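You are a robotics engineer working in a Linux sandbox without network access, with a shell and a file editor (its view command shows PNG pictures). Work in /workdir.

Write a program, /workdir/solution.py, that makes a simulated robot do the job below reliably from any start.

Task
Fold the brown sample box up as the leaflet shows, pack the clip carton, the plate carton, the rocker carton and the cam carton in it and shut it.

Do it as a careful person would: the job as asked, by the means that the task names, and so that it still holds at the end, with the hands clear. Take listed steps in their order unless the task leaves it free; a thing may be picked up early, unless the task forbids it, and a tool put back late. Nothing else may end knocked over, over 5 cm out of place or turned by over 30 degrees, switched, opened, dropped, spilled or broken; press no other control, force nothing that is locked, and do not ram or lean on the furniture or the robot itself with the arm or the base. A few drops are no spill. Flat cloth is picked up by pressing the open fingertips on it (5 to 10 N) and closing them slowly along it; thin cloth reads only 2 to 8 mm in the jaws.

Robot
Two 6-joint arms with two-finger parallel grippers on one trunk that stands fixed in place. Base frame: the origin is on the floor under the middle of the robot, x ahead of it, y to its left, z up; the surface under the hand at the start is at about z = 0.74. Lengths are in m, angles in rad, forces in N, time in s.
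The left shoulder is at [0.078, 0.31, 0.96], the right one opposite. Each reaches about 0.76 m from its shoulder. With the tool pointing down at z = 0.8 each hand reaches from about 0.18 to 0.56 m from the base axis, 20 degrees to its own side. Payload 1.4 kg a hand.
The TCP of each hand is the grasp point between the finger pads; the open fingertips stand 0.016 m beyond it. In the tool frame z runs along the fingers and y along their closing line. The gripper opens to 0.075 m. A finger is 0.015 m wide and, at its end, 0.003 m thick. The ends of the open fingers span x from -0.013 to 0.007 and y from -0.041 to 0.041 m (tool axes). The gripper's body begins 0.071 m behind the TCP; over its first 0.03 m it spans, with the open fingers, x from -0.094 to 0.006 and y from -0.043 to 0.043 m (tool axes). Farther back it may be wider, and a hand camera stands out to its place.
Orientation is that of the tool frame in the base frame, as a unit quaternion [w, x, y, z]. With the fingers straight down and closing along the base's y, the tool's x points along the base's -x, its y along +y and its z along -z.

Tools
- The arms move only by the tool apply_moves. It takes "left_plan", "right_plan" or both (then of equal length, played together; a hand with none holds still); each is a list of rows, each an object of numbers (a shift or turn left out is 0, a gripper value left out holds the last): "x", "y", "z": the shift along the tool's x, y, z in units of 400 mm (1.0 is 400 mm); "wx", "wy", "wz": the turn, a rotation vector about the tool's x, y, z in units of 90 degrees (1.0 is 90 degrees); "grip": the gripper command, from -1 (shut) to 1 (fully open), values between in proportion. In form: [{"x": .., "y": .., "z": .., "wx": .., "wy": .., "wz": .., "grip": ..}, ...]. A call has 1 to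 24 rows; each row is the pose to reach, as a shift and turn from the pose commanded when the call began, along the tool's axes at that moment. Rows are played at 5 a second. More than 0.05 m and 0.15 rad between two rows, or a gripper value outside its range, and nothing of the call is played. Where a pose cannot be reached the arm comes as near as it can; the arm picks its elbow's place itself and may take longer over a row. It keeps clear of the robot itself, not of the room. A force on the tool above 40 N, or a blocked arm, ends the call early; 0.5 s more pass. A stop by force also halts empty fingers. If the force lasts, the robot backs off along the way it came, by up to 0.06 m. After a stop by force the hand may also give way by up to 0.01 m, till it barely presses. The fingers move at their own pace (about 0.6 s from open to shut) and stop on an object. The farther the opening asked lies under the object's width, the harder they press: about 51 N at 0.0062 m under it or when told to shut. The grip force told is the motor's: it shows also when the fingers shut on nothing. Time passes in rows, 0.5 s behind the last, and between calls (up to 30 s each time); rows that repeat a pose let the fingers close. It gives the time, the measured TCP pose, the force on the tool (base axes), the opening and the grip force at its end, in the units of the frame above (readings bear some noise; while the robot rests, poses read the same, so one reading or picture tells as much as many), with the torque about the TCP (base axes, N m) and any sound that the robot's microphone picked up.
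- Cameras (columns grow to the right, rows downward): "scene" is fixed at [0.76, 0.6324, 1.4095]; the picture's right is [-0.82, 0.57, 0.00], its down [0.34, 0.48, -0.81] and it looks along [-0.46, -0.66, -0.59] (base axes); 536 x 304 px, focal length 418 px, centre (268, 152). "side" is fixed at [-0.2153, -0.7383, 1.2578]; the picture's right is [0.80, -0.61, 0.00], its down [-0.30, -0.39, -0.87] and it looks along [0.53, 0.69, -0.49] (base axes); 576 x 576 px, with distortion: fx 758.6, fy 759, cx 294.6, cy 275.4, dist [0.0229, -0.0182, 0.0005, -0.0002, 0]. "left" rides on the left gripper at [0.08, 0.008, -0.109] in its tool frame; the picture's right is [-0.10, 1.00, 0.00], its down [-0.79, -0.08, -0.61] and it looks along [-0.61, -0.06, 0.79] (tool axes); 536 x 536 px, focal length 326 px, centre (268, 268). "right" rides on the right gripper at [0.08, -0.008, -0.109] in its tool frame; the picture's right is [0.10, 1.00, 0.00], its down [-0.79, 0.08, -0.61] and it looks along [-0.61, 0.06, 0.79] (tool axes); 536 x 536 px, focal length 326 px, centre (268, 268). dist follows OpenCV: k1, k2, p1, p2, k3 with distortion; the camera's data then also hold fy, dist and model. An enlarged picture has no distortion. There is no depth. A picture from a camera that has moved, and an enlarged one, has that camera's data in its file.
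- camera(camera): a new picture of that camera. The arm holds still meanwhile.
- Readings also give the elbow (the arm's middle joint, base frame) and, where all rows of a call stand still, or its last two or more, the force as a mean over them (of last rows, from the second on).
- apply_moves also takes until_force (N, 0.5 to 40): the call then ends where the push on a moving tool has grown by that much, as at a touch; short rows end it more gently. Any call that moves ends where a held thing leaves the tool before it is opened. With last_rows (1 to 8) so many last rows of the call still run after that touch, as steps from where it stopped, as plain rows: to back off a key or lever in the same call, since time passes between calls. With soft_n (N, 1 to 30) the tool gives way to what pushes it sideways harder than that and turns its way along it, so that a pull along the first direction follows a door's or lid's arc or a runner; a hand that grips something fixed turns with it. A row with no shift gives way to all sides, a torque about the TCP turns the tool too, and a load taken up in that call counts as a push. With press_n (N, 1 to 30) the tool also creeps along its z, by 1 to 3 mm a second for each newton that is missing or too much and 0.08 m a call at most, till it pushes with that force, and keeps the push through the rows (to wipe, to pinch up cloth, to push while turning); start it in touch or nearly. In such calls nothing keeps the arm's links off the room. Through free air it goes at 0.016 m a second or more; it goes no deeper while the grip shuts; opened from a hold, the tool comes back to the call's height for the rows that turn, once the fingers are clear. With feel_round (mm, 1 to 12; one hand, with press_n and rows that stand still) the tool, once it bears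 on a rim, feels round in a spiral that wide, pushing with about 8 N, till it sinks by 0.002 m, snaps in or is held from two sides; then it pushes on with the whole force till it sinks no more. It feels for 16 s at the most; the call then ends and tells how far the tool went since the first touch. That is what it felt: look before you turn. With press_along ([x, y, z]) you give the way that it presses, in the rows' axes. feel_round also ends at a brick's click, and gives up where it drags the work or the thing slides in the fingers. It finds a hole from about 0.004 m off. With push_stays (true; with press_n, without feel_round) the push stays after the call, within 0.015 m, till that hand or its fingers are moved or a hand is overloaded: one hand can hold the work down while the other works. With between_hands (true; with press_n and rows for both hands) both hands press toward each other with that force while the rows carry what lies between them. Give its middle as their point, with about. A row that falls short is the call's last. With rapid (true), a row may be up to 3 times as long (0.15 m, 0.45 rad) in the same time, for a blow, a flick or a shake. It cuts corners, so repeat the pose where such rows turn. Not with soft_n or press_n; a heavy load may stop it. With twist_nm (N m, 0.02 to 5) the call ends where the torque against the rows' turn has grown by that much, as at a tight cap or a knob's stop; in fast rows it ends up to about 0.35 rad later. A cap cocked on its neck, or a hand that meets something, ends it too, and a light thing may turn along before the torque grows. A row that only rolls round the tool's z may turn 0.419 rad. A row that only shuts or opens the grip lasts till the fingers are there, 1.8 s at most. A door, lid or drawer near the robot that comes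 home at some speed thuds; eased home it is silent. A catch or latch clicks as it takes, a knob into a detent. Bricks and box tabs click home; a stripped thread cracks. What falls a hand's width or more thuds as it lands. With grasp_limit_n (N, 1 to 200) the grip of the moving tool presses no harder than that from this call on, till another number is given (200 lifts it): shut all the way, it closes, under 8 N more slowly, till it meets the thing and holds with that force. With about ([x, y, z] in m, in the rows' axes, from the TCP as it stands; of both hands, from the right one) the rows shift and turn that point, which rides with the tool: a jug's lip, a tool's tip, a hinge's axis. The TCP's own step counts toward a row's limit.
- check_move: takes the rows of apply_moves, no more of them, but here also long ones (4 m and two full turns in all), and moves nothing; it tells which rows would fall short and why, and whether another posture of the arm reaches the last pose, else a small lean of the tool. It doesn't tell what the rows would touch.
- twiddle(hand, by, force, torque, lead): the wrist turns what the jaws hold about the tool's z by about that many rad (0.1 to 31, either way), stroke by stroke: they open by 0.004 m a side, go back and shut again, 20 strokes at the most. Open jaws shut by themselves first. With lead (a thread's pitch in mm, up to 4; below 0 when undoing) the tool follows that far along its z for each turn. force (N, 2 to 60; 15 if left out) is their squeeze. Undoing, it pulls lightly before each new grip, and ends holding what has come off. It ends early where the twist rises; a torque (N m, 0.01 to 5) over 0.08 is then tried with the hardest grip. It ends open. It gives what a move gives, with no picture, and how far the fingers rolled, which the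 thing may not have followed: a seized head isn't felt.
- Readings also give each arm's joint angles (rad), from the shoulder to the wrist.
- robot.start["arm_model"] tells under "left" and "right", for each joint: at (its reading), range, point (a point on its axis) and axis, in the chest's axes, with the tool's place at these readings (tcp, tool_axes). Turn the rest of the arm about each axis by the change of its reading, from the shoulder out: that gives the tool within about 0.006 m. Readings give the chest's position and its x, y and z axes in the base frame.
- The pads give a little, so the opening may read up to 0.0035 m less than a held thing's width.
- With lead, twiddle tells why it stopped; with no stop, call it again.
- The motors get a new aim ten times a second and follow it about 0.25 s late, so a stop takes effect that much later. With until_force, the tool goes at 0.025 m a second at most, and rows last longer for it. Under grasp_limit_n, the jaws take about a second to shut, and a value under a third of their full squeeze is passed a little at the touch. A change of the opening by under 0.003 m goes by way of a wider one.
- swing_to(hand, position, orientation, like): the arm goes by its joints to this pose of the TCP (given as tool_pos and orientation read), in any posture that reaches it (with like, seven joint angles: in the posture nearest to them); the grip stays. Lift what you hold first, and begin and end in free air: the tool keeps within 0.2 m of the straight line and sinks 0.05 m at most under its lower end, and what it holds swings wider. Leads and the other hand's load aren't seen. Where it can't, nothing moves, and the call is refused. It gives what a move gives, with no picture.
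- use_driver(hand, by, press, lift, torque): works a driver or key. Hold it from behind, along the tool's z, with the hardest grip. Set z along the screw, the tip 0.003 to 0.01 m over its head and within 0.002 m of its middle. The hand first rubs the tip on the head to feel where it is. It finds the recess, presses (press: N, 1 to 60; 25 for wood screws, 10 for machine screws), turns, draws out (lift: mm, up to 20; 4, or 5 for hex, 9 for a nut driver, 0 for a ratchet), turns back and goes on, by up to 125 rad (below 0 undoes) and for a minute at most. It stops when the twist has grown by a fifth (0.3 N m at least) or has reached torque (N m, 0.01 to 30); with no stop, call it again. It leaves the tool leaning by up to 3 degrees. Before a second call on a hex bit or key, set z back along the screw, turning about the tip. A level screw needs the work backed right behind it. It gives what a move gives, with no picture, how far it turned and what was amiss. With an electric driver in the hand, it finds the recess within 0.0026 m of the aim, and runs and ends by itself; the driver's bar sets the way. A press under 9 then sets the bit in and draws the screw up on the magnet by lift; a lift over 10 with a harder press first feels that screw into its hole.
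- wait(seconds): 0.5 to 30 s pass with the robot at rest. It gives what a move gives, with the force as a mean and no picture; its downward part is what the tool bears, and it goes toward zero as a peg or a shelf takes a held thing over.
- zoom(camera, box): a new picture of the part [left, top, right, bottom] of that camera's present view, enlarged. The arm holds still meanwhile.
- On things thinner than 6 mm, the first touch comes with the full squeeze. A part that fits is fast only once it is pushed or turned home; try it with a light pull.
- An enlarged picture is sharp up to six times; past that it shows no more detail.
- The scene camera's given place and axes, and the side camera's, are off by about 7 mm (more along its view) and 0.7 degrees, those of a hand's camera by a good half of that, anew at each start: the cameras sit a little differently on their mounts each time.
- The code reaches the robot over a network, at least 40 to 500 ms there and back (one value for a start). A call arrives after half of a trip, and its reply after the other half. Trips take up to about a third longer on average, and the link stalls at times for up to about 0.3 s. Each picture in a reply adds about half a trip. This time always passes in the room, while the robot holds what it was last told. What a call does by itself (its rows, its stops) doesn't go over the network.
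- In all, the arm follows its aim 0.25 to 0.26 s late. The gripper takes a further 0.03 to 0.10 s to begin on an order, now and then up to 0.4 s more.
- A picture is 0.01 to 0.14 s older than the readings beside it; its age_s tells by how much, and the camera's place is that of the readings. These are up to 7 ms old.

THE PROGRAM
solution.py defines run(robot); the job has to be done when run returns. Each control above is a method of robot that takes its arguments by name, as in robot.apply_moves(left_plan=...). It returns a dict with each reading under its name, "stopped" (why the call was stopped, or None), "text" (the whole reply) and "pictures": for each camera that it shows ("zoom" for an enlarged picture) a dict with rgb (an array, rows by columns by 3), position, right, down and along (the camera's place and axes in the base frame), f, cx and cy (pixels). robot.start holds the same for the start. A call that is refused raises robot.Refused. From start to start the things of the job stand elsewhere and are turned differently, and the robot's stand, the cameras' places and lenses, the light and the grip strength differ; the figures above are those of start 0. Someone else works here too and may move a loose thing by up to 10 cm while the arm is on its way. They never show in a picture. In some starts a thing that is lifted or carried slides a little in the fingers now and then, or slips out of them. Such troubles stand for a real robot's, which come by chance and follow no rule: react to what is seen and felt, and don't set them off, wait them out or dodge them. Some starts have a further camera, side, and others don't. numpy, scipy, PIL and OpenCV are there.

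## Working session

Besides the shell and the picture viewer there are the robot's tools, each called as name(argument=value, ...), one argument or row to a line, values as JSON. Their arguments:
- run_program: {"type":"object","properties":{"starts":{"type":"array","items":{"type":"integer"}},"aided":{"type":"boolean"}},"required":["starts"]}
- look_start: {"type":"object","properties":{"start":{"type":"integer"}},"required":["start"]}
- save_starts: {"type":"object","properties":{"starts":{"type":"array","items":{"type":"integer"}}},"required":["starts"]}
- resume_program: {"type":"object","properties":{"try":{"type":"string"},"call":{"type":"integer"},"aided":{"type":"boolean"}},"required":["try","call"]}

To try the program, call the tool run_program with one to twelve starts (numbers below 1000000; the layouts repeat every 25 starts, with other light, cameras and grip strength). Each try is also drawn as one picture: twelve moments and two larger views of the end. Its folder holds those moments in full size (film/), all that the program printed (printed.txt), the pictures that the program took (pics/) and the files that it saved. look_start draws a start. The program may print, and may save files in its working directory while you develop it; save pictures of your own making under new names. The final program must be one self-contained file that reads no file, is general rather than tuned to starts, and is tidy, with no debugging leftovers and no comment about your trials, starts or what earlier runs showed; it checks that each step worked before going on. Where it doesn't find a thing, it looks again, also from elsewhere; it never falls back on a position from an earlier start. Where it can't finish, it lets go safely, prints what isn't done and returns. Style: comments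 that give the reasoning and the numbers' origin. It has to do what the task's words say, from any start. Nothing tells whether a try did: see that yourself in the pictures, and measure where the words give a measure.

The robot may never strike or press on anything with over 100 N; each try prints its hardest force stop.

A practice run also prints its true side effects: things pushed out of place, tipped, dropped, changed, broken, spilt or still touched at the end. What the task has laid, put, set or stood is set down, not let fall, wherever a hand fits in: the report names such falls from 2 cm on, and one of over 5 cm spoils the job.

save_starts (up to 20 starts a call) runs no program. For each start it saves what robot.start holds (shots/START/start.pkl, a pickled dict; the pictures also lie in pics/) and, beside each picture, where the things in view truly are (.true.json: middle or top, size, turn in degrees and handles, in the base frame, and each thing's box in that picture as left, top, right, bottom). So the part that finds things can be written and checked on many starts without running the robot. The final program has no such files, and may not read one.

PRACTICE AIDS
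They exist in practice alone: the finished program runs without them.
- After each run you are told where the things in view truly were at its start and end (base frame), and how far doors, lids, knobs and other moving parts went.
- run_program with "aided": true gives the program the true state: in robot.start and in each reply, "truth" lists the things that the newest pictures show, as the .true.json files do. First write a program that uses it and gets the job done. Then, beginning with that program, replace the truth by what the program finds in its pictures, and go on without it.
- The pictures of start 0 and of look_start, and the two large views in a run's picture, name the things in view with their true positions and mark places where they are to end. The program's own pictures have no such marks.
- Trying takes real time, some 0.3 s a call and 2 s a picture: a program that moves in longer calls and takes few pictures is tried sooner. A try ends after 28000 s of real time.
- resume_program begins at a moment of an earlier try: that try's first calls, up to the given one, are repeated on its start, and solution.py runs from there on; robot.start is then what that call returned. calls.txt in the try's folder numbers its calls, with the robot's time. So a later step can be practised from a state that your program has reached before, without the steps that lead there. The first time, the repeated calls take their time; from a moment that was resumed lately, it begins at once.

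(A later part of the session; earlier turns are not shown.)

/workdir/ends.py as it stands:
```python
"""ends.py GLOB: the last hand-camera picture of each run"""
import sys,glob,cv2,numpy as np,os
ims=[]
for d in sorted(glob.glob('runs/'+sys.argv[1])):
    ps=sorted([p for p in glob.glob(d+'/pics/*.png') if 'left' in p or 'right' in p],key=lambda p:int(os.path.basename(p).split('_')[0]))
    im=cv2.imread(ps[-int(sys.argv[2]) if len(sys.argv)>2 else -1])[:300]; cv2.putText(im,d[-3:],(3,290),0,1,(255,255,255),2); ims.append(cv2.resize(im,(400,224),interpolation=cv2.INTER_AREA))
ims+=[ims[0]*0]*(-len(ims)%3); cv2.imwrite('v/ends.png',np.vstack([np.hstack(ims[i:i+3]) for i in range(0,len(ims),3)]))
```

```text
truly, parts that move: brown sample box lid turns from 90 (shut) to 0 (open) degrees: 0 at the start, -5.9 to 93.5 on the way, 93.5 at the end; brown sample box front wall turns from 90 (shut) to 0 (open) degrees: -0 at the start, -0.2 to 94.1 on the way, 89.3 at the end; brown sample box wall top turns from 90 (shut) to 0 (open) degrees: -0 at the start, -0.2 to 90.2 on the way, 88.7 at the end; brown sample box lid flap turns from 90 (shut) to 0 (open) degrees: 0 at the start, 0 to 127.3 on the way, 86.1 at the end; brown sample box inner wall turns from 90 (shut) to 0 (open) degrees: 0 at the start, 0 to 121.3 on the way, 90.4 at the end; brown sample box left lid wing turns from 90 (shut) to 0 (open) degrees: 0 at the start, 0 to 101.2 on the way, 90.2 at the end; brown sample box right front ear turns from 90 (shut) to 0 (open) degrees: -0 at the start, -1.4 to 161.5 on the way, 89.6 at the end; brown sample box right lid wing turns from 90 (shut) to 0 (open) degrees: 0 at the start, 0 to 101.4 on the way, 89.2 at the end
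Setback at the right side: stopped in row 3 (left hand): the force on the tool passed its limit at 40 N (the readings are from after the stop); the commanded pose is now the measured one
Setback at the right lid wing: stopped in row 3 (right hand): the force on the tool passed its limit at 40 N (the readings are from after the stop); the commanded pose is now the measured one
The box is folded, packed and shut.

start 338: the program ran to its end; ended at 1751 s after 968 calls; force stops 1, the hardest at 40 N; side effects: none; picture: runs/106_start338/film.png
truly, at the start (base frame, m): brown sample box middle [0.391, -0.2, 0.741], turned -177.0 degrees; clip carton middle [0.417, 0.218, 0.75], turned -76.0 degrees; brown sample box inside top [0.391, -0.201, 0.743], turned -177.0 degrees; plate carton middle [0.458, 0.067, 0.75], turned 16.0 degrees; rocker carton middle [0.572, 0.124, 0.75], turned -51.0 degrees; cam carton middle [0.33, 0.174, 0.75], turned -157.0 degrees; cap nut middle [0.365, 0.35, 0.748], turned -90.0 degrees; dimmer knob middle [0.43, 0.35, 0.747], turned -90.0 degrees; rocker middle [0.505, 0.303, 0.747], turned -84.0 degrees; brown sample box right front ear middle [0.286, -0.104, 0.741], turned to -0.0 degrees (shut 90.0, open 0.0); cap nut middle [0.365, 0.41, 0.748], turned -90.0 degrees; rocker middle [0.505, 0.359, 0.747], turned -94.0 degrees; lamp lens middle [0.43, 0.41, 0.746], turned -90.0 degrees; brown sample box right side middle [0.292, -0.205, 0.741], turned to 0.0 degrees (shut 90.0, open 0.0); brown sample box wall top middle [0.384, -0.075, 0.741], turned to 0.0 degrees (shut 90.0, open 0.0); brown sample box front wall middle [0.385, -0.101, 0.741], turned to -0.0 degrees (shut 90.0, open 0.0)
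truly, at the end (base frame, m): brown sample box middle [0.35, -0.207, 0.741], turned -172.0 degrees; clip carton middle [0.328, -0.247, 0.753], turned -173.0 degrees; brown sample box inside top [0.35, -0.209, 0.743], turned -172.0 degrees; plate carton middle [0.383, -0.24, 0.753], turned 8.0 degrees; rocker carton middle [0.311, -0.187, 0.753], turned -172.0 degrees; brown sample box right back ear middle [0.309, -0.286, 0.764], turned to 90.1 degrees (shut 90.0, open 0.0); brown sample box back wall middle [0.36, -0.283, 0.764], turned to 88.4 degrees (shut 90.0, open 0.0); brown sample box left back ear middle [0.411, -0.272, 0.764], turned to 89.4 degrees (shut 90.0, open 0.0); brown sample box lid middle [0.35, -0.213, 0.784], turned to 93.5 degrees (shut 90.0, open 0.0); brown sample box right lid wing middle [0.279, -0.221, 0.767], turned to 90.5 degrees (shut 90.0, open 0.0); brown sample box right side middle [0.274, -0.217, 0.764], turned to 89.4 degrees (shut 90.0, open 0.0); brown sample box left lid wing middle [0.421, -0.201, 0.767], turned to 91.0 degrees (shut 90.0, open 0.0); rocker middle [0.505, 0.359, 0.747], turned -94.0 degrees; brown sample box left side middle [0.426, -0.196, 0.764], turned to 89.4 degrees (shut 90.0, open 0.0); rocker middle [0.505, 0.415, 0.747], turned -87.0 degrees; rocker middle [0.505, 0.303, 0.747], turned -84.0 degrees
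truly, parts that move: brown sample box right front ear turns from 90 (shut) to 0 (open) degrees: -0 at the start, -0 to 158.2 on the way, 89.6 at the end; brown sample box right side turns from 90 (shut) to 0 (open) degrees: 0 at the start, 0 to 107.5 on the way, 89.4 at the end; brown sample box wall top turns from 90 (shut) to 0 (open) degrees: 0 at the start, -0.2 to 89.8 on the way, 87.8 at the end; brown sample box front wall turns from 90 (shut) to 0 (open) degrees: -0 at the start, -0.1 to 92.6 on the way, 89.3 at the end; brown sample box inner wall turns from 90 (shut) to 0 (open) degrees: 0 at the start, -0.1 to 122.6 on the way, 91.3 at the end; brown sample box right back ear turns from 90 (shut) to 0 (open) degrees: 0 at the start, 0 to 172 on the way, 90.1 at the end; brown sample box back wall turns from 90 (shut) to 0 (open) degrees: -0 at the start, -0.3 to 88.4 on the way, 88.4 at the end; brown sample box left front ear turns from 90 (shut) to 0 (open) degrees: -0 at the start, -0 to 162 on the way, 89.6 at the end
Setback at the left side: stopped in row 3 (right hand): the force on the tool passed its limit at 40 N (the readings are from after the stop); the commanded pose is now the measured one
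Setback at the front wall: the fingers did not get to their place (over)
Setback at the plate carton: the plate carton is not in the jaws
The box is folded, packed and shut.

start 339: the program ran to its end; ended at 1775 s after 1104 calls; force stops 5, the hardest at 40 N; side effects: none; picture: runs/106_start339/film.png
truly, at the start (base frame, m): brown sample box middle [0.347, -0.128, 0.741], turned 142.0 degrees; clip carton middle [0.693, 0.122, 0.75], turned -35.0 degrees; brown sample box inside top [0.346, -0.129, 0.743], turned 142.0 degrees; plate carton middle [0.598, 0.25, 0.75], turned 102.0 degrees; rocker carton middle [0.634, -0.027, 0.75], turned -162.0 degrees; cam carton middle [0.454, 0.073, 0.75], turned -49.0 degrees; brown sample box right side middle [0.27, -0.066, 0.741], turned to 0.0 degrees (shut 90.0, open 0.0); brown sample box back wall middle [0.286, -0.206, 0.741], turned to -0.0 degrees (shut 90.0, open 0.0); brown sample box right back ear middle [0.209, -0.144, 0.741], turned to 0.0 degrees (shut 90.0, open 0.0); brown sample box front wall middle [0.409, -0.05, 0.741], turned to -0.0 degrees (shut 90.0, open 0.0); brown sample box left side middle [0.425, -0.189, 0.741], turned to 0.0 degrees (shut 90.0, open 0.0); brown sample box right front ear middle [0.333, 0.013, 0.741], turned to -0.0 degrees (shut 90.0, open 0.0); brown sample box wall top middle [0.425, -0.03, 0.741], turned to -0.0 degrees (shut 90.0, open 0.0); brown sample box left back ear middle [0.364, -0.267, 0.741], turned to 0.0 degrees (shut 90.0, open 0.0); brown sample box inner wall middle [0.441, -0.009, 0.741], turned to 0.0 degrees (shut 90.0, open 0.0); brown sample box lid middle [0.228, -0.28, 0.741], turned to 0.0 degrees (shut 90.0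, open 0.0)
truly, at the end (base frame, m): brown sample box middle [0.362, 0.067, 0.741], turned -165.0 degrees; clip carton middle [0.404, 0.043, 0.753], turned 15.0 degrees; brown sample box inside top [0.363, 0.066, 0.743], turned -165.0 degrees; plate carton middle [0.384, 0.1, 0.753], turned 16.0 degrees; rocker carton middle [0.324, 0.08, 0.753], turned -164.0 degrees; cam carton middle [0.342, 0.025, 0.753], turned 16.0 degrees; leaflet middle [0.532, -0.306, 0.873], turned -135.0 degrees; brown sample box wall top middle [0.343, 0.138, 0.787], turned to 88.7 degrees (shut 90.0, open 0.0); brown sample box left front ear middle [0.389, 0.151, 0.764], turned to 89.6 degrees (shut 90.0, open 0.0); brown sample box front wall middle [0.342, 0.141, 0.764], turned to 89.3 degrees (shut 90.0, open 0.0); brown sample box inner wall middle [0.344, 0.134, 0.764], turned to 90.4 degrees (shut 90.0, open 0.0); brown sample box lid flap middle [0.345, 0.13, 0.764], turned to 85.7 degrees (shut 90.0, open 0.0); brown sample box right front ear middle [0.296, 0.125, 0.764], turned to 89.6 degrees (shut 90.0, open 0.0); brown sample box lid middle [0.364, 0.061, 0.784], turned to 94.0 degrees (shut 90.0, open 0.0); brown sample box left side middle [0.436, 0.088, 0.764], turned to 89.4 degrees (shut 90.0, open 0.0); brown sample box left lid wing middle [0.433, 0.082, 0.767], turned to 91.0 degrees (shut 90.0, open 0.0)
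truly, parts that move: brown sample box right side turns from 90 (shut) to 0 (open) degrees: 0 at the start, 0 to 111.2 on the way, 89.4 at the end; brown sample box back wall turns from 90 (shut) to 0 (open) degrees: -0 at the start, -0.2 to 87.8 on the way, 87.8 at the end; brown sample box right back ear turns from 90 (shut) to 0 (open) degrees: 0 at the start, 0 to 172 on the way, 90.3 at the end; brown sample box front wall turns from 90 (shut) to 0 (open) degrees: -0 at the start, -0.2 to 92.8 on the way, 89.3 at the end; brown sample box left side turns from 90 (shut) to 0 (open) degrees: 0 at the start, 0 to 116.4 on the way, 89.4 at the end; brown sample box right front ear turns from 90 (shut) to 0 (open) degrees: -0 at the start, -0 to 171.6 on the way, 89.6 at the end; brown sample box wall top turns from 90 (shut) to 0 (open) degrees: -0 at the start, -0.1 to 90.2 on the way, 88.7 at the end; brown sample box left back ear turns from 90 (shut) to 0 (open) degrees: 0 at the start, -0.7 to 172 on the way, 90.3 at the end
Setback at the right side: stopped in row 3 (right hand): the force on the tool passed its limit at 40 N (the readings are from after the stop); the commanded pose is now the measured one
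Setback at the right side: stopped in row 2 (right hand): the force on the tool passed its limit at 40 N (the readings are from after the stop); the commanded pose is now the measured one
Setback at the left side: stopped in row 3 (right hand): the force on the tool passed its limit at 40 N (the readings are from after the stop); the commanded pose is now the measured one
Setback at the left side: stopped in row 18 (right hand): the force on the tool passed its limit at 40 N (the readings are from after the stop); the commanded pose is now the measured one
Setback at the left lid wing: stopped in row 2 (right hand): the force on the tool passed its limit at 40 N (the readings are from after the stop); the commanded pose is now the measured one
The box is folded, packed and shut.

start 340: the program ran to its end; ended at 1744 s after 1115 calls; force stops 0; side effects: none; picture: runs/106_start340/film.png
truly, at the start (base frame, m): brown sample box middle [0.287, -0.12, 0.741], turned 123.0 degrees; clip carton middle [0.455, 0.035, 0.75], turned 109.0 degrees; brown sample box inside top [0.286, -0.12, 0.743], turned 123.0 degrees; plate carton middle [0.548, 0.073, 0.75], turned 143.0 degrees; rocker carton middle [0.631, 0.092, 0.75], turned -37.0 degrees; cam carton middle [0.56, -0.068, 0.75], turned 140.0 degrees; brown sample box left side middle [0.342, -0.202, 0.741], turned to 0.0 degrees (shut 90.0, open 0.0); brown sample box front wall middle [0.371, -0.065, 0.741], turned to -0.0 degrees (shut 90.0, open 0.0); brown sample box back wall middle [0.204, -0.174, 0.741], turned to -0.0 degrees (shut 90.0, open 0.0); brown sample box wall top middle [0.392, -0.051, 0.741], turned to -0.0 degrees (shut 90.0, open 0.0); brown sample box left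 front ear middle [0.427, -0.147, 0.741], turned to -0.0 degrees (shut 90.0, open 0.0); brown sample box right side middle [0.233, -0.037, 0.741], turned to 0.0 degrees (shut 90.0, open 0.0); brown sample box left back ear middle [0.259, -0.256, 0.741], turned to 0.0 degrees (shut 90.0, open 0.0); brown sample box inner wall middle [0.414, -0.037, 0.741], turned to 0.0 degrees (shut 90.0, open 0.0); brown sample box right front ear middle [0.318, 0.019, 0.741], turned to -0.0 degrees (shut 90.0, open 0.0); brown sample box right back ear middle [0.151, -0.091, 0.741], turned to 0.0 degrees (shut 90.0, open 0.0)
truly, at the end (base frame, m): brown sample box middle [0.359, -0.055, 0.741], turned 162.0 degrees; clip carton middle [0.319, -0.075, 0.753], turned -18.0 degrees; brown sample box inside top [0.359, -0.057, 0.743], turned 162.0 degrees; plate carton middle [0.343, -0.02, 0.753], turned -19.0 degrees; rocker carton middle [0.386, -0.099, 0.753], turned -19.0 degrees; cam carton middle [0.393, -0.046, 0.753], turned 161.0 degrees; leaflet middle [0.518, -0.315, 0.873], turned -134.0 degrees; brown sample box left back ear middle [0.385, -0.141, 0.764], turned to 89.6 degrees (shut 90.0, open 0.0); brown sample box back wall middle [0.335, -0.129, 0.764], turned to 87.2 degrees (shut 90.0, open 0.0); brown sample box right back ear middle [0.288, -0.109, 0.764], turned to 89.5 degrees (shut 90.0, open 0.0); brown sample box lid middle [0.357, -0.062, 0.787], turned to 92.4 degrees (shut 90.0, open 0.0); brown sample box left lid wing middle [0.426, -0.081, 0.77], turned to 89.7 degrees (shut 90.0, open 0.0); brown sample box left side middle [0.432, -0.079, 0.764], turned to 89.2 degrees (shut 90.0, open 0.0); cap nut middle [0.612, 0.308, 0.748], turned -135.0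 degrees; brown sample box right lid wing middle [0.29, -0.037, 0.77], turned to 90.9 degrees (shut 90.0, open 0.0); brown sample box right side middle [0.286, -0.031, 0.764], turned to 89.2 degrees (shut 90.0, open 0.0)
truly, parts that move: brown sample box left side turns from 90 (shut) to 0 (open) degrees: 0 at the start, 0 to 109.6 on the way, 89.2 at the end; brown sample box front wall turns from 90 (shut) to 0 (open) degrees: -0 at the start, -0.1 to 94.1 on the way, 89.3 at the end; brown sample box back wall turns from 90 (shut) to 0 (open) degrees: -0 at the start, -0.2 to 87.2 on the way, 87.2 at the end; brown sample box wall top turns from 90 (shut) to 0 (open) degrees: -0 at the start, -0.1 to 90.7 on the way, 89.5 at the end; brown sample box left front ear turns from 90 (shut) to 0 (open) degrees: -0 at the start, -0.4 to 165 on the way, 89.6 at the end; brown sample box right side turns from 90 (shut) to 0 (open) degrees: 0 at the start, 0 to 110.8 on the way, 89.2 at the end; brown sample box left back ear turns from 90 (shut) to 0 (open) degrees: 0 at the start, -0.1 to 172 on the way, 89.6 at the end; brown sample box inner wall turns from 90 (shut) to 0 (open) degrees: 0 at the start, -0.3 to 122.6 on the way, 89.6 at the end
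Setback at the plate carton: the plate carton is gone
Setback at the left back ear: the box has been moved
The box is folded, packed and shut.

start 341: the program ran to its end; ended at 1947 s after 1177 calls; force stops 0; side effects: none; picture: runs/106_start341/film.png
truly, at the start (base frame, m): brown sample box middle [0.306, -0.087, 0.741], turned 120.0 degrees; clip carton middle [0.566, 0.257, 0.75], turned 39.0 degrees; brown sample box inside top [0.305, -0.088, 0.743], turned 120.0 degrees; plate carton middle [0.496, 0.146, 0.75], turned 88.0 degrees; rocker carton middle [0.654, -0.031, 0.75], turned 163.0 degrees; cam carton middle [0.387, 0.129, 0.75], turned 162.0 degrees; brown sample box left side middle [0.356, -0.173, 0.741], turned to 0.0 degrees (shut 90.0, open 0.0); brown sample box back wall middle [0.221, -0.137, 0.741], turned to -0.0 degrees (shut 90.0, open 0.0); brown sample box left back ear middle [0.271, -0.222, 0.741], turned to 0.0 degrees (shut 90.0, open 0.0); brown sample box front wall middle [0.392, -0.037, 0.741], turned to -0.0 degrees (shut 90.0, open 0.0); brown sample box left front ear middle [0.444, -0.122, 0.741], turned to -0.0 degrees (shut 90.0, open 0.0); brown sample box right side middle [0.256, -0.001, 0.741], turned to 0.0 degrees (shut 90.0, open 0.0); brown sample box wall top middle [0.415, -0.024, 0.741], turned to -0.0 degrees (shut 90.0, open 0.0); brown sample box right back ear middle [0.171, -0.051, 0.741], turned to 0.0 degrees (shut 90.0, open 0.0); leaflet middle [0.471, -0.311, 0.873], turned -129.0 degrees; brown sample box lid middle [0.139, -0.184, 0.741], turned to 0.0 degrees (shut 90.0, open 0.0)
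truly, at the end (base frame, m): brown sample box middle [0.358, 0.004, 0.741], turned 179.0 degrees; clip carton middle [0.385, 0.027, 0.753], turned 2.0 degrees; brown sample box inside top [0.358, 0.002, 0.743], turned 179.0 degrees; plate carton middle [0.388, -0.031, 0.753], turned 178.0 degrees; rocker carton middle [0.324, 0.029, 0.753], turned -2.0 degrees; cam carton middle [0.328, -0.027, 0.753], turned -1.0 degrees; leaflet middle [0.48, -0.322, 0.873], turned -133.0 degrees; brown sample box wall top middle [0.36, 0.077, 0.787], turned to 89.3 degrees (shut 90.0, open 0.0); brown sample box front wall middle [0.36, 0.081, 0.764], turned to 89.3 degrees (shut 90.0, open 0.0); brown sample box right front ear middle [0.312, 0.078, 0.764], turned to 89.6 degrees (shut 90.0, open 0.0); brown sample box inner wall middle [0.36, 0.074, 0.764], turned to 89.8 degrees (shut 90.0, open 0.0); brown sample box back wall middle [0.357, -0.074, 0.764], turned to 87.3 degrees (shut 90.0, open 0.0); brown sample box lid flap middle [0.36, 0.069, 0.767], turned to 86.1 degrees (shut 90.0, open 0.0); brown sample box right back ear middle [0.305, -0.069, 0.764], turned to 89.4 degrees (shut 90.0, open 0.0); brown sample box left front ear middle [0.407, 0.076, 0.764], turned to 89.6 degrees (shut 90.0, open 0.0); cap nut middle [0.612, 0.308, 0.748], turned -135.0 degrees
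truly, parts that move: brown sample box left side turns from 90 (shut) to 0 (open) degrees: 0 at the start, 0 to 109.7 on the way, 91 at the end; brown sample box back wall turns from 90 (shut) to 0 (open) degrees: -0 at the start, -0.5 to 87.3 on the way, 87.3 at the end; brown sample box left back ear turns from 90 (shut) to 0 (open) degrees: 0 at the start, -0.4 to 172 on the way, 89.5 at the end; brown sample box front wall turns from 90 (shut) to 0 (open) degrees: -0 at the start, -0.1 to 94 on the way, 89.3 at the end; brown sample box left front ear turns from 90 (shut) to 0 (open) degrees: -0 at the start, -0.4 to 162.6 on the way, 89.6 at the end; brown sample box right side turns from 90 (shut) to 0 (open) degrees: 0 at the start, 0 to 123.2 on the way, 89.4 at the end; brown sample box wall top turns from 90 (shut) to 0 (open) degrees: -0 at the start, -0.1 to 90.8 on the way, 89.3 at the end; brown sample box right back ear turns from 90 (shut) to 0 (open) degrees: 0 at the start, -0.3 to 172 on the way, 89.4 at the end
The box is folded, packed and shut.

start 342: the program ran to its end; ended at 1491 s after 969 calls; force stops 0; side effects: none; picture: runs/106_start342/film.png
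truly, at the start (base frame, m): brown sample box middle [0.362, -0.13, 0.741], turned 109.0 degrees; clip carton middle [0.672, -0.092, 0.75], turned 47.0 degrees; brown sample box inside top [0.36, -0.131, 0.743], turned 109.0 degrees; plate carton middle [0.589, -0.076, 0.75], turned 131.0 degrees; rocker carton middle [0.701, 0.075, 0.75], turned -40.0 degrees; cam carton middle [0.6, 0.084, 0.75], turned 87.0 degrees; brown sample box left back ear middle [0.3, -0.255, 0.741], turned to 0.0 degrees (shut 90.0, open 0.0); brown sample box left side middle [0.394, -0.224, 0.741], turned to -0.0 degrees (shut 90.0, open 0.0); brown sample box back wall middle [0.268, -0.162, 0.741], turned to -0.0 degrees (shut 90.0, open 0.0); brown sample box left lid wing middle [0.205, -0.277, 0.741], turned to 0.0 degrees (shut 90.0, open 0.0); brown sample box lid middle [0.179, -0.192, 0.741], turned to -0.0 degrees (shut 90.0, open 0.0); brown sample box left front ear middle [0.49, -0.191, 0.741], turned to -0.0 degrees (shut 90.0, open 0.0); brown sample box front wall middle [0.456, -0.098, 0.741], turned to -0.0 degrees (shut 90.0, open 0.0); brown sample box right back ear middle [0.237, -0.068, 0.741], turned to 0.0 degrees (shut 90.0, open 0.0); brown sample box right side middle [0.33, -0.036, 0.741], turned to -0.0 degrees (shut 90.0, open 0.0); brown sample box wall top middle [0.481, -0.09, 0.741], turned to -0.0 degrees (shut 90.0, open 0.0)
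truly, at the end (base frame, m): brown sample box middle [0.404, -0.146, 0.741], turned 152.0 degrees; clip carton middle [0.436, -0.142, 0.753], turned -31.0 degrees; brown sample box inside top [0.403, -0.147, 0.743], turned 152.0 degrees; plate carton middle [0.363, -0.163, 0.753], turned 152.0 degrees; rocker carton middle [0.418, -0.19, 0.753], turned -28.0 degrees; cam carton middle [0.388, -0.11, 0.753], turned -29.0 degrees; leaflet middle [0.476, -0.45, 0.873], turned -145.0 degrees; brown sample box back wall middle [0.367, -0.214, 0.764], turned to 87.2 degrees (shut 90.0, open 0.0); brown sample box left back ear middle [0.415, -0.235, 0.764], turned to 89.4 degrees (shut 90.0, open 0.0); brown sample box right back ear middle [0.324, -0.186, 0.764], turned to 89.3 degrees (shut 90.0, open 0.0); brown sample box lid middle [0.4, -0.152, 0.786], turned to 93.4 degrees (shut 90.0, open 0.0); brown sample box left lid wing middle [0.465, -0.183, 0.769], turned to 90.0 degrees (shut 90.0, open 0.0); brown sample box left side middle [0.472, -0.182, 0.764], turned to 89.3 degrees (shut 90.0, open 0.0); brown sample box right lid wing middle [0.339, -0.116, 0.769], turned to 91.5 degrees (shut 90.0, open 0.0); brown sample box right side middle [0.336, -0.11, 0.764], turned to 89.3 degrees (shut 90.0, open 0.0); brown sample box wall top middle [0.438, -0.081, 0.787], turned to 89.7 degrees (shut 90.0, open 0.0)
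truly, parts that move: brown sample box left back ear turns from 90 (shut) to 0 (open) degrees: 0 at the start, 0 to 172 on the way, 89.4 at the end; brown sample box left side turns from 90 (shut) to 0 (open) degrees: -0 at the start, -0 to 114.2 on the way, 89.3 at the end; brown sample box back wall turns from 90 (shut) to 0 (open) degrees: -0 at the start, -0.3 to 87.2 on the way, 87.2 at the end; brown sample box left lid wing turns from 90 (shut) to 0 (open) degrees: 0 at the start, 0 to 117.8 on the way, 90 at the end; brown sample box lid turns from 90 (shut) to 0 (open) degrees: -0 at the start, -1.2 to 93.4 on the way, 93.4 at the end; brown sample box left front ear turns from 90 (shut) to 0 (open) degrees: -0 at the start, -0 to 163.6 on the way, 89.6 at the end; brown sample box front wall turns from 90 (shut) to 0 (open) degrees: -0 at the start, -0.2 to 93.3 on the way, 89.3 at the end; brown sample box right back ear turns from 90 (shut) to 0 (open) degrees: 0 at the start, 0 to 172 on the way, 89.3 at the end
The box is folded, packed and shut.

start 344: the program ran to its end; ended at 3252 s after 1648 calls; force stops 0; side effects: none; picture: runs/106_start344/film.png
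truly, at the start (base frame, m): brown sample box middle [0.29, -0.101, 0.741], turned 121.0 degrees; clip carton middle [0.6, 0.234, 0.75], turned 161.0 degrees; brown sample box inside top [0.289, -0.102, 0.743], turned 121.0 degrees; plate carton middle [0.503, 0.085, 0.75], turned 7.0 degrees; rocker carton middle [0.567, 0.145, 0.75], turned 55.0 degrees; cam carton middle [0.437, 0.171, 0.75], turned 115.0 degrees; brown sample box front wall middle [0.376, -0.051, 0.741], turned to -0.0 degrees (shut 90.0, open 0.0); brown sample box wall top middle [0.398, -0.037, 0.741], turned to -0.0 degrees (shut 90.0, open 0.0); brown sample box right side middle [0.24, -0.016, 0.741], turned to 0.0 degrees (shut 90.0, open 0.0); brown sample box inner wall middle [0.42, -0.024, 0.741], turned to 0.0 degrees (shut 90.0, open 0.0); brown sample box right front ear middle [0.328, 0.036, 0.741], turned to -0.0 degrees (shut 90.0, open 0.0); brown sample box left side middle [0.341, -0.186, 0.741], turned to 0.0 degrees (shut 90.0, open 0.0); brown sample box left front ear middle [0.428, -0.135, 0.741], turned to -0.0 degrees (shut 90.0, open 0.0); brown sample box back wall middle [0.205, -0.152, 0.741], turned to -0.0 degrees (shut 90.0, open 0.0); brown sample box right back ear middle [0.155, -0.066, 0.741], turned to 0.0 degrees (shut 90.0, open 0.0); brown sample box left back ear middle [0.256, -0.236, 0.741], turned to 0.0 degrees (shut 90.0, open 0.0)
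truly, at the end (base frame, m): brown sample box middle [0.349, 0.074, 0.741], turned -166.0 degrees; clip carton middle [0.391, 0.05, 0.753], turned -164.0 degrees; brown sample box inside top [0.349, 0.072, 0.743], turned -166.0 degrees; plate carton middle [0.33, 0.032, 0.753], turned 14.0 degrees; rocker carton middle [0.374, 0.101, 0.753], turned 16.0 degrees; cam carton middle [0.314, 0.087, 0.753], turned 15.0 degrees; leaflet middle [0.471, -0.345, 0.873], turned -138.0 degrees; brown sample box lid flap middle [0.411, -0.171, 0.831], turned to 40.0 degrees (shut 90.0, open 0.0); brown sample box wall top middle [0.331, 0.145, 0.787], turned to 80.9 degrees (shut 90.0, open 0.0); brown sample box left front ear middle [0.378, 0.157, 0.765], turned to 89.6 degrees (shut 90.0, open 0.0); brown sample box front wall middle [0.33, 0.148, 0.764], turned to 89.4 degrees (shut 90.0, open 0.0); brown sample box inner wall middle [0.332, 0.141, 0.765], turned to 98.1 degrees (shut 90.0, open 0.0); brown sample box right lid wing middle [0.323, -0.116, 0.795], turned to 89.2 degrees (shut 90.0, open 0.0); brown sample box right front ear middle [0.284, 0.133, 0.765], turned to 89.6 degrees (shut 90.0, open 0.0); brown sample box lid middle [0.394, -0.104, 0.778], turned to 27.7 degrees (shut 90.0, open 0.0); brown sample box left side middle [0.423, 0.093, 0.764], turned to 88.7 degrees (shut 90.0, open 0.0)
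truly, parts that move: brown sample box front wall turns from 90 (shut) to 0 (open) degrees: -0 at the start, -0.1 to 93.3 on the way, 89.4 at the end; brown sample box wall top turns from 90 (shut) to 0 (open) degrees: -0 at the start, -0.1 to 97.7 on the way, 80.9 at the end; brown sample box right side turns from 90 (shut) to 0 (open) degrees: 0 at the start, 0 to 99.8 on the way, 88.7 at the end; brown sample box inner wall turns from 90 (shut) to 0 (open) degrees: 0 at the start, 0 to 113.2 on the way, 98.1 at the end; brown sample box right front ear turns from 90 (shut) to 0 (open) degrees: -0 at the start, -0.2 to 168.3 on the way, 89.6 at the end; brown sample box left side turns from 90 (shut) to 0 (open) degrees: 0 at the start, 0 to 109.5 on the way, 88.7 at the end; brown sample box left front ear turns from 90 (shut) to 0 (open) degrees: -0 at the start, -0 to 160.7 on the way, 89.6 at the end; brown sample box back wall turns from 90 (shut) to 0 (open) degrees: -0 at the start, -49.5 to 6.1 on the way, 1.9 at the end
Setback at the rocker carton: the fingers did not get to their place (down)
Setback at the rocker carton: the fingers did not get to their place (down)
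Setback at the rocker carton: the fingers did not get to their place (down)
Setback at the rocker carton: stopped in row 4 (left hand): the arm was blocked (hand on something outside); the commanded pose is now the measured one
Setback at the left lid wing: the box has been moved
Setback at the rocker carton: stopped in row 8 (left hand): the arm was blocked (hand on something outside); the commanded pose is now the measured one
Setback at the rocker carton: stopped in row 10 (left hand): the arm was blocked (hand on something outside); the commanded pose is now the measured one
Setback at the rocker carton: the rocker carton is gone
Setback: the box doesn't look as it should
Setback: the box doesn't look as it should
Setback: the box doesn't look as it should
Setback at the right lid wing: the box has been moved
Setback at the cam carton: the fingers did not get to their place (down)
Setback at the cam carton: the fingers did not get to their place (down)
Setback at the cam carton: the fingers did not get to their place (down)
Setback at the cam carton: the fingers did not get to their place (down)
Setback at the cam carton: the fingers did not get to their place (down)
Setback at the cam carton: the fingers did not get to their place (down)
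Setback at the cam carton: the fingers did not get to their place (down)
Setback at the cam carton: the fingers did not get to their place (down)
Setback: the lid flap is out of reach wherever the box lies
Setback: the lid flap is out of reach wherever the box lies
Setback: the lid flap is out of reach wherever the box lies
Not done: the lid flap is not folded home; the back wall is not folded home; the lid is not folded home

start 345: the program ran to its end; ended at 1914 s after 1176 calls; force stops 2, the hardest at 40 N; side effects: none; picture: runs/106_start345/film.png
truly, at the start (base frame, m): brown sample box middle [0.289, -0.036, 0.741], turned 135.0 degrees; clip carton middle [0.666, 0.061, 0.75], turned -11.0 degrees; brown sample box inside top [0.288, -0.037, 0.743], turned 135.0 degrees; plate carton middle [0.533, 0.108, 0.75], turned -151.0 degrees; rocker carton middle [0.631, 0.185, 0.75], turned 161.0 degrees; cam carton middle [0.449, 0.168, 0.75], turned 164.0 degrees; brown sample box left side middle [0.359, -0.106, 0.741], turned to 0.0 degrees (shut 90.0, open 0.0); brown sample box left back ear middle [0.289, -0.175, 0.741], turned to 0.0 degrees (shut 90.0, open 0.0); brown sample box back wall middle [0.219, -0.106, 0.741], turned to -0.0 degrees (shut 90.0, open 0.0); brown sample box left front ear middle [0.431, -0.034, 0.741], turned to -0.0 degrees (shut 90.0, open 0.0); brown sample box front wall middle [0.36, 0.035, 0.741], turned to -0.0 degrees (shut 90.0, open 0.0); brown sample box right front ear middle [0.292, 0.106, 0.741], turned to -0.0 degrees (shut 90.0, open 0.0); brown sample box wall top middle [0.378, 0.053, 0.741], turned to -0.0 degrees (shut 90.0, open 0.0); brown sample box inner wall middle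 [0.396, 0.071, 0.741], turned to 0.0 degrees (shut 90.0, open 0.0); brown sample box right side middle [0.219, 0.035, 0.741], turned to -0.0 degrees (shut 90.0, open 0.0); brown sample box right back ear middle [0.15, -0.035, 0.741], turned to 0.0 degrees (shut 90.0, open 0.0)
truly, at the end (base frame, m): brown sample box middle [0.381, 0.065, 0.741], turned -170.0 degrees; clip carton middle [0.421, 0.039, 0.753], turned 10.0 degrees; brown sample box inside top [0.381, 0.063, 0.743], turned -170.0 degrees; plate carton middle [0.405, 0.096, 0.753], turned 9.0 degrees; rocker carton middle [0.356, 0.027, 0.753], turned -170.0 degrees; cam carton middle [0.347, 0.086, 0.753], turned -172.0 degrees; leaflet middle [0.557, -0.269, 0.873], turned -140.0 degrees; brown sample box wall top middle [0.368, 0.137, 0.787], turned to 81.9 degrees (shut 90.0, open 0.0); brown sample box front wall middle [0.368, 0.14, 0.764], turned to 89.4 degrees (shut 90.0, open 0.0); brown sample box inner wall middle [0.369, 0.133, 0.765], turned to 97.1 degrees (shut 90.0, open 0.0); brown sample box right front ear middle [0.321, 0.129, 0.764], turned to 89.6 degrees (shut 90.0, open 0.0); brown sample box lid flap middle [0.37, 0.129, 0.767], turned to 86.4 degrees (shut 90.0, open 0.0); brown sample box left front ear middle [0.416, 0.146, 0.764], turned to 89.6 degrees (shut 90.0, open 0.0); brown sample box lid middle [0.382, 0.058, 0.786], turned to 93.1 degrees (shut 90.0, open 0.0); brown sample box right side middle [0.305, 0.051, 0.764], turned to 89.4 degrees (shut 90.0, open 0.0); brown sample box right lid wing middle [0.311, 0.048, 0.769], turned to 90.1 degrees (shut 90.0, open 0.0)
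truly, parts that move: brown sample box left side turns from 90 (shut) to 0 (open) degrees: 0 at the start, 0 to 111.9 on the way, 89.4 at the end; brown sample box left back ear turns from 90 (shut) to 0 (open) degrees: 0 at the start, 0 to 172 on the way, 89.5 at the end; brown sample box back wall turns from 90 (shut) to 0 (open) degrees: -0 at the start, -0.4 to 87.2 on the way, 87.2 at the end; brown sample box left front ear turns from 90 (shut) to 0 (open) degrees: -0 at the start, -0 to 161.7 on the way, 89.6 at the end; brown sample box front wall turns from 90 (shut) to 0 (open) degrees: -0 at the start, -0.1 to 94.1 on the way, 89.4 at the end; brown sample box right front ear turns from 90 (shut) to 0 (open) degrees: -0 at the start, -2.5 to 165.7 on the way, 89.6 at the end; brown sample box wall top turns from 90 (shut) to 0 (open) degrees: -0 at the start, -0 to 81.9 on the way, 81.9 at the end; brown sample box inner wall turns from 90 (shut) to 0 (open) degrees: 0 at the start, -0.6 to 108.6 on the way, 97.1 at the end
Setback at the plate carton: the plate carton is not in the jaws
Setback at the right lid wing: stopped in row 3 (right hand): the force on the tool passed its limit at 40 N (the readings are from after the stop); the commanded pose is now the measured one
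Setback at the left lid wing: stopped in row 4 (right hand): the force on the tool passed its limit at 40 N (the readings are from after the stop); the commanded pose is now the measured one
Setback at the clip carton: the clip carton is not in the jaws
Setback at the plate carton: the plate carton is not in the jaws
The box is folded, packed and shut.

start 346: the program ran to its end; ended at 1839 s after 988 calls; force stops 0; side effects: none; picture: runs/106_start346/film.png
truly, at the start (base frame, m): brown sample box middle [0.385, -0.226, 0.741], turned -164.0 degrees; clip carton middle [0.357, 0.204, 0.75], turned 143.0 degrees; brown sample box inside top [0.386, -0.228, 0.743], turned -164.0 degrees; plate carton middle [0.367, 0.078, 0.75], turned 55.0 degrees; rocker carton middle [0.68, 0.02, 0.75], turned -153.0 degrees; cam carton middle [0.472, 0.021, 0.75], turned 135.0 degrees; brown sample box right side middle [0.29, -0.253, 0.741], turned to 0.0 degrees (shut 90.0, open 0.0); brown sample box front wall middle [0.358, -0.13, 0.741], turned to -0.0 degrees (shut 90.0, open 0.0); brown sample box right front ear middle [0.262, -0.155, 0.741], turned to -0.0 degrees (shut 90.0, open 0.0); brown sample box wall top middle [0.351, -0.106, 0.741], turned to 0.0 degrees (shut 90.0, open 0.0); brown sample box inner wall middle [0.344, -0.081, 0.741], turned to 0.0 degrees (shut 90.0, open 0.0); brown sample box back wall middle [0.412, -0.321, 0.741], turned to -0.0 degrees (shut 90.0, open 0.0); brown sample box right back ear middle [0.317, -0.348, 0.741], turned to 0.0 degrees (shut 90.0, open 0.0); brown sample box left side middle [0.48, -0.199, 0.741], turned to 0.0 degrees (shut 90.0, open 0.0); brown sample box left front ear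 middle [0.452, -0.101, 0.741], turned to -0.0 degrees (shut 90.0, open 0.0); brown sample box left back ear middle [0.507, -0.294, 0.741], turned to 0.0 degrees (shut 90.0, open 0.0)
truly, at the end (base frame, m): brown sample box middle [0.356, -0.025, 0.741], turned -173.0 degrees; clip carton middle [0.393, -0.055, 0.753], turned -172.0 degrees; brown sample box inside top [0.356, -0.027, 0.743], turned -173.0 degrees; plate carton middle [0.386, 0.002, 0.753], turned -173.0 degrees; rocker carton middle [0.329, -0.062, 0.753], turned -174.0 degrees; cam carton middle [0.321, -0.004, 0.753], turned -174.0 degrees; cap nut middle [0.365, 0.35, 0.748], turned -90.0 degrees; cap nut middle [0.365, 0.41, 0.748], turned -90.0 degrees; dimmer knob middle [0.43, 0.35, 0.747], turned -90.0 degrees; lamp lens middle [0.43, 0.41, 0.746], turned -90.0 degrees; rocker middle [0.505, 0.359, 0.747], turned -94.0 degrees; rocker middle [0.505, 0.415, 0.747], turned -87.0 degrees; rocker middle [0.505, 0.303, 0.747], turned -84.0 degrees; brown sample box right back ear middle [0.314, -0.104, 0.764], turned to 89.4 degrees (shut 90.0, open 0.0); earth bar middle [0.585, 0.375, 0.747], turned -86.0 degrees; brown sample box back wall middle [0.366, -0.102, 0.764], turned to 87.3 degrees (shut 90.0, open 0.0)
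truly, parts that move: brown sample box right side turns from 90 (shut) to 0 (open) degrees: 0 at the start, 0 to 108.6 on the way, 89.4 at the end; brown sample box front wall turns from 90 (shut) to 0 (open) degrees: -0 at the start, -0.1 to 93.1 on the way, 89.3 at the end; brown sample box right front ear turns from 90 (shut) to 0 (open) degrees: -0 at the start, -0 to 159.3 on the way, 89.6 at the end; brown sample box wall top turns from 90 (shut) to 0 (open) degrees: 0 at the start, 0 to 91.2 on the way, 90.3 at the end; brown sample box inner wall turns from 90 (shut) to 0 (open) degrees: 0 at the start, -0.1 to 116 on the way, 88.8 at the end; brown sample box back wall turns from 90 (shut) to 0 (open) degrees: -0 at the start, -0.2 to 87.3 on the way, 87.3 at the end; brown sample box right back ear turns from 90 (shut) to 0 (open) degrees: 0 at the start, 0 to 171.8 on the way, 89.4 at the end; brown sample box left side turns from 90 (shut) to 0 (open) degrees: 0 at the start, 0 to 112.3 on the way, 90 at the end
The box is folded, packed and shut.

start 347: the program ran to its end; ended at 1677 s after 1098 calls; force stops 0; side effects: none; picture: runs/106_start347/film.png
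truly, at the start (base frame, m): brown sample box middle [0.259, -0.196, 0.741], turned 143.0 degrees; clip carton middle [0.58, 0.009, 0.75], turned 39.0 degrees; brown sample box inside top [0.258, -0.197, 0.743], turned 143.0 degrees; plate carton middle [0.534, 0.145, 0.75], turned 163.0 degrees; rocker carton middle [0.461, 0.028, 0.75], turned -7.0 degrees; cam carton middle [0.389, 0.122, 0.75], turned 11.0 degrees; brown sample box front wall middle [0.318, -0.116, 0.741], turned to -0.0 degrees (shut 90.0, open 0.0); brown sample box wall top middle [0.334, -0.095, 0.741], turned to -0.0 degrees (shut 90.0, open 0.0); brown sample box right front ear middle [0.24, -0.055, 0.741], turned to -0.0 degrees (shut 90.0, open 0.0); brown sample box inner wall middle [0.349, -0.075, 0.741], turned to 0.0 degrees (shut 90.0, open 0.0); leaflet middle [0.476, -0.288, 0.873], turned -131.0 degrees; brown sample box left front ear middle [0.399, -0.173, 0.741], turned to -0.0 degrees (shut 90.0, open 0.0); brown sample box left side middle [0.339, -0.255, 0.741], turned to 0.0 degrees (shut 90.0, open 0.0); brown sample box right side middle [0.18, -0.137, 0.741], turned to 0.0 degrees (shut 90.0, open 0.0); brown sample box back wall middle [0.2, -0.275, 0.741], turned to -0.0 degrees (shut 90.0, open 0.0); brown sample box left back ear middle [0.28, -0.334, 0.741], turned to 0.0 degrees (shut 90.0, open 0.0)
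truly, at the end (base frame, m): brown sample box middle [0.366, -0.059, 0.741], turned 162.0 degrees; clip carton middle [0.346, -0.03, 0.753], turned -18.0 degrees; brown sample box inside top [0.365, -0.061, 0.743], turned 162.0 degrees; plate carton middle [0.391, -0.104, 0.753], turned 160.0 degrees; rocker carton middle [0.327, -0.082, 0.753], turned 161.0 degrees; cam carton middle [0.4, -0.045, 0.753], turned -19.0 degrees; leaflet middle [0.489, -0.312, 0.873], turned -129.0 degrees; brown sample box left back ear middle [0.391, -0.145, 0.763], turned to 89.6 degrees (shut 90.0, open 0.0); brown sample box back wall middle [0.341, -0.133, 0.764], turned to 87.2 degrees (shut 90.0, open 0.0); cap nut middle [0.576, 0.272, 0.748], turned -135.0 degrees; brown sample box lid middle [0.363, -0.066, 0.787], turned to 92.5 degrees (shut 90.0, open 0.0); brown sample box left lid wing middle [0.433, -0.086, 0.77], turned to 90.1 degrees (shut 90.0, open 0.0); brown sample box left side middle [0.438, -0.083, 0.764], turned to 91.0 degrees (shut 90.0, open 0.0); brown sample box right lid wing middle [0.296, -0.041, 0.77], turned to 90.5 degrees (shut 90.0, open 0.0); brown sample box right side middle [0.293, -0.035, 0.764], turned to 89.4 degrees (shut 90.0, open 0.0); dimmer knob middle [0.622, 0.226, 0.747], turned -135.0 degrees
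truly, parts that move: brown sample box front wall turns from 90 (shut) to 0 (open) degrees: -0 at the start, -0.1 to 93.7 on the way, 89.4 at the end; brown sample box wall top turns from 90 (shut) to 0 (open) degrees: -0 at the start, -0.1 to 97 on the way, 92.3 at the end; brown sample box right front ear turns from 90 (shut) to 0 (open) degrees: -0 at the start, -0.1 to 170.2 on the way, 89.6 at the end; brown sample box inner wall turns from 90 (shut) to 0 (open) degrees: 0 at the start, -0.2 to 108.9 on the way, 86.8 at the end; brown sample box left front ear turns from 90 (shut) to 0 (open) degrees: -0 at the start, -0 to 162.8 on the way, 89.6 at the end; brown sample box left side turns from 90 (shut) to 0 (open) degrees: 0 at the start, 0 to 107.1 on the way, 91 at the end; brown sample box right side turns from 90 (shut) to 0 (open) degrees: 0 at the start, 0 to 107.3 on the way, 89.4 at the end; brown sample box back wall turns from 90 (shut) to 0 (open) degrees: -0 at the start, -0.6 to 87.2 on the way, 87.2 at the end
The box is folded, packed and shut.
```

```bash
cd /workdir && cmp solution.py old/solution_v17_plain.py && echo same && python3 ends.py '106*' && ls runs/106_start344 && cat runs/106_start344/printed.txt | head -80 && ls runs/106_start344/pics | wc -l
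```

```text
same
calls.txt
film
film.png
pics
printed.txt
solution.py
Setback at the rocker carton: the fingers did not get to their place (down)
Setback at the rocker carton: the fingers did not get to their place (down)
Setback at the rocker carton: the fingers did not get to their place (down)
Setback at the rocker carton: stopped in row 4 (left hand): the arm was blocked (hand on something outside); the commanded pose is now the measured one
Setback at the left lid wing: the box has been moved
Setback at the rocker carton: stopped in row 8 (left hand): the arm was blocked (hand on something outside); the commanded pose is now the measured one
Setback at the rocker carton: stopped in row 10 (left hand): the arm was blocked (hand on something outside); the commanded pose is now the measured one
Setback at the rocker carton: the rocker carton is gone
Setback: the box doesn't look as it should
Setback: the box doesn't look as it should
Setback: the box doesn't look as it should
Setback at the right lid wing: the box has been moved
Setback at the cam carton: the fingers did not get to their place (down)
Setback at the cam carton: the fingers did not get to their place (down)
Setback at the cam carton: the fingers did not get to their place (down)
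Setback at the cam carton: the fingers did not get to their place (down)
Setback at the cam carton: the fingers did not get to their place (down)
Setback at the cam carton: the fingers did not get to their place (down)
Setback at the cam carton: the fingers did not get to their place (down)
Setback at the cam carton: the fingers did not get to their place (down)
Setback: the lid flap is out of reach wherever the box lies
Setback: the lid flap is out of reach wherever the box lies
Setback: the lid flap is out of reach wherever the box lies
Not done: the lid flap is not folded home; the back wall is not folded home; the lid is not folded home
676
```

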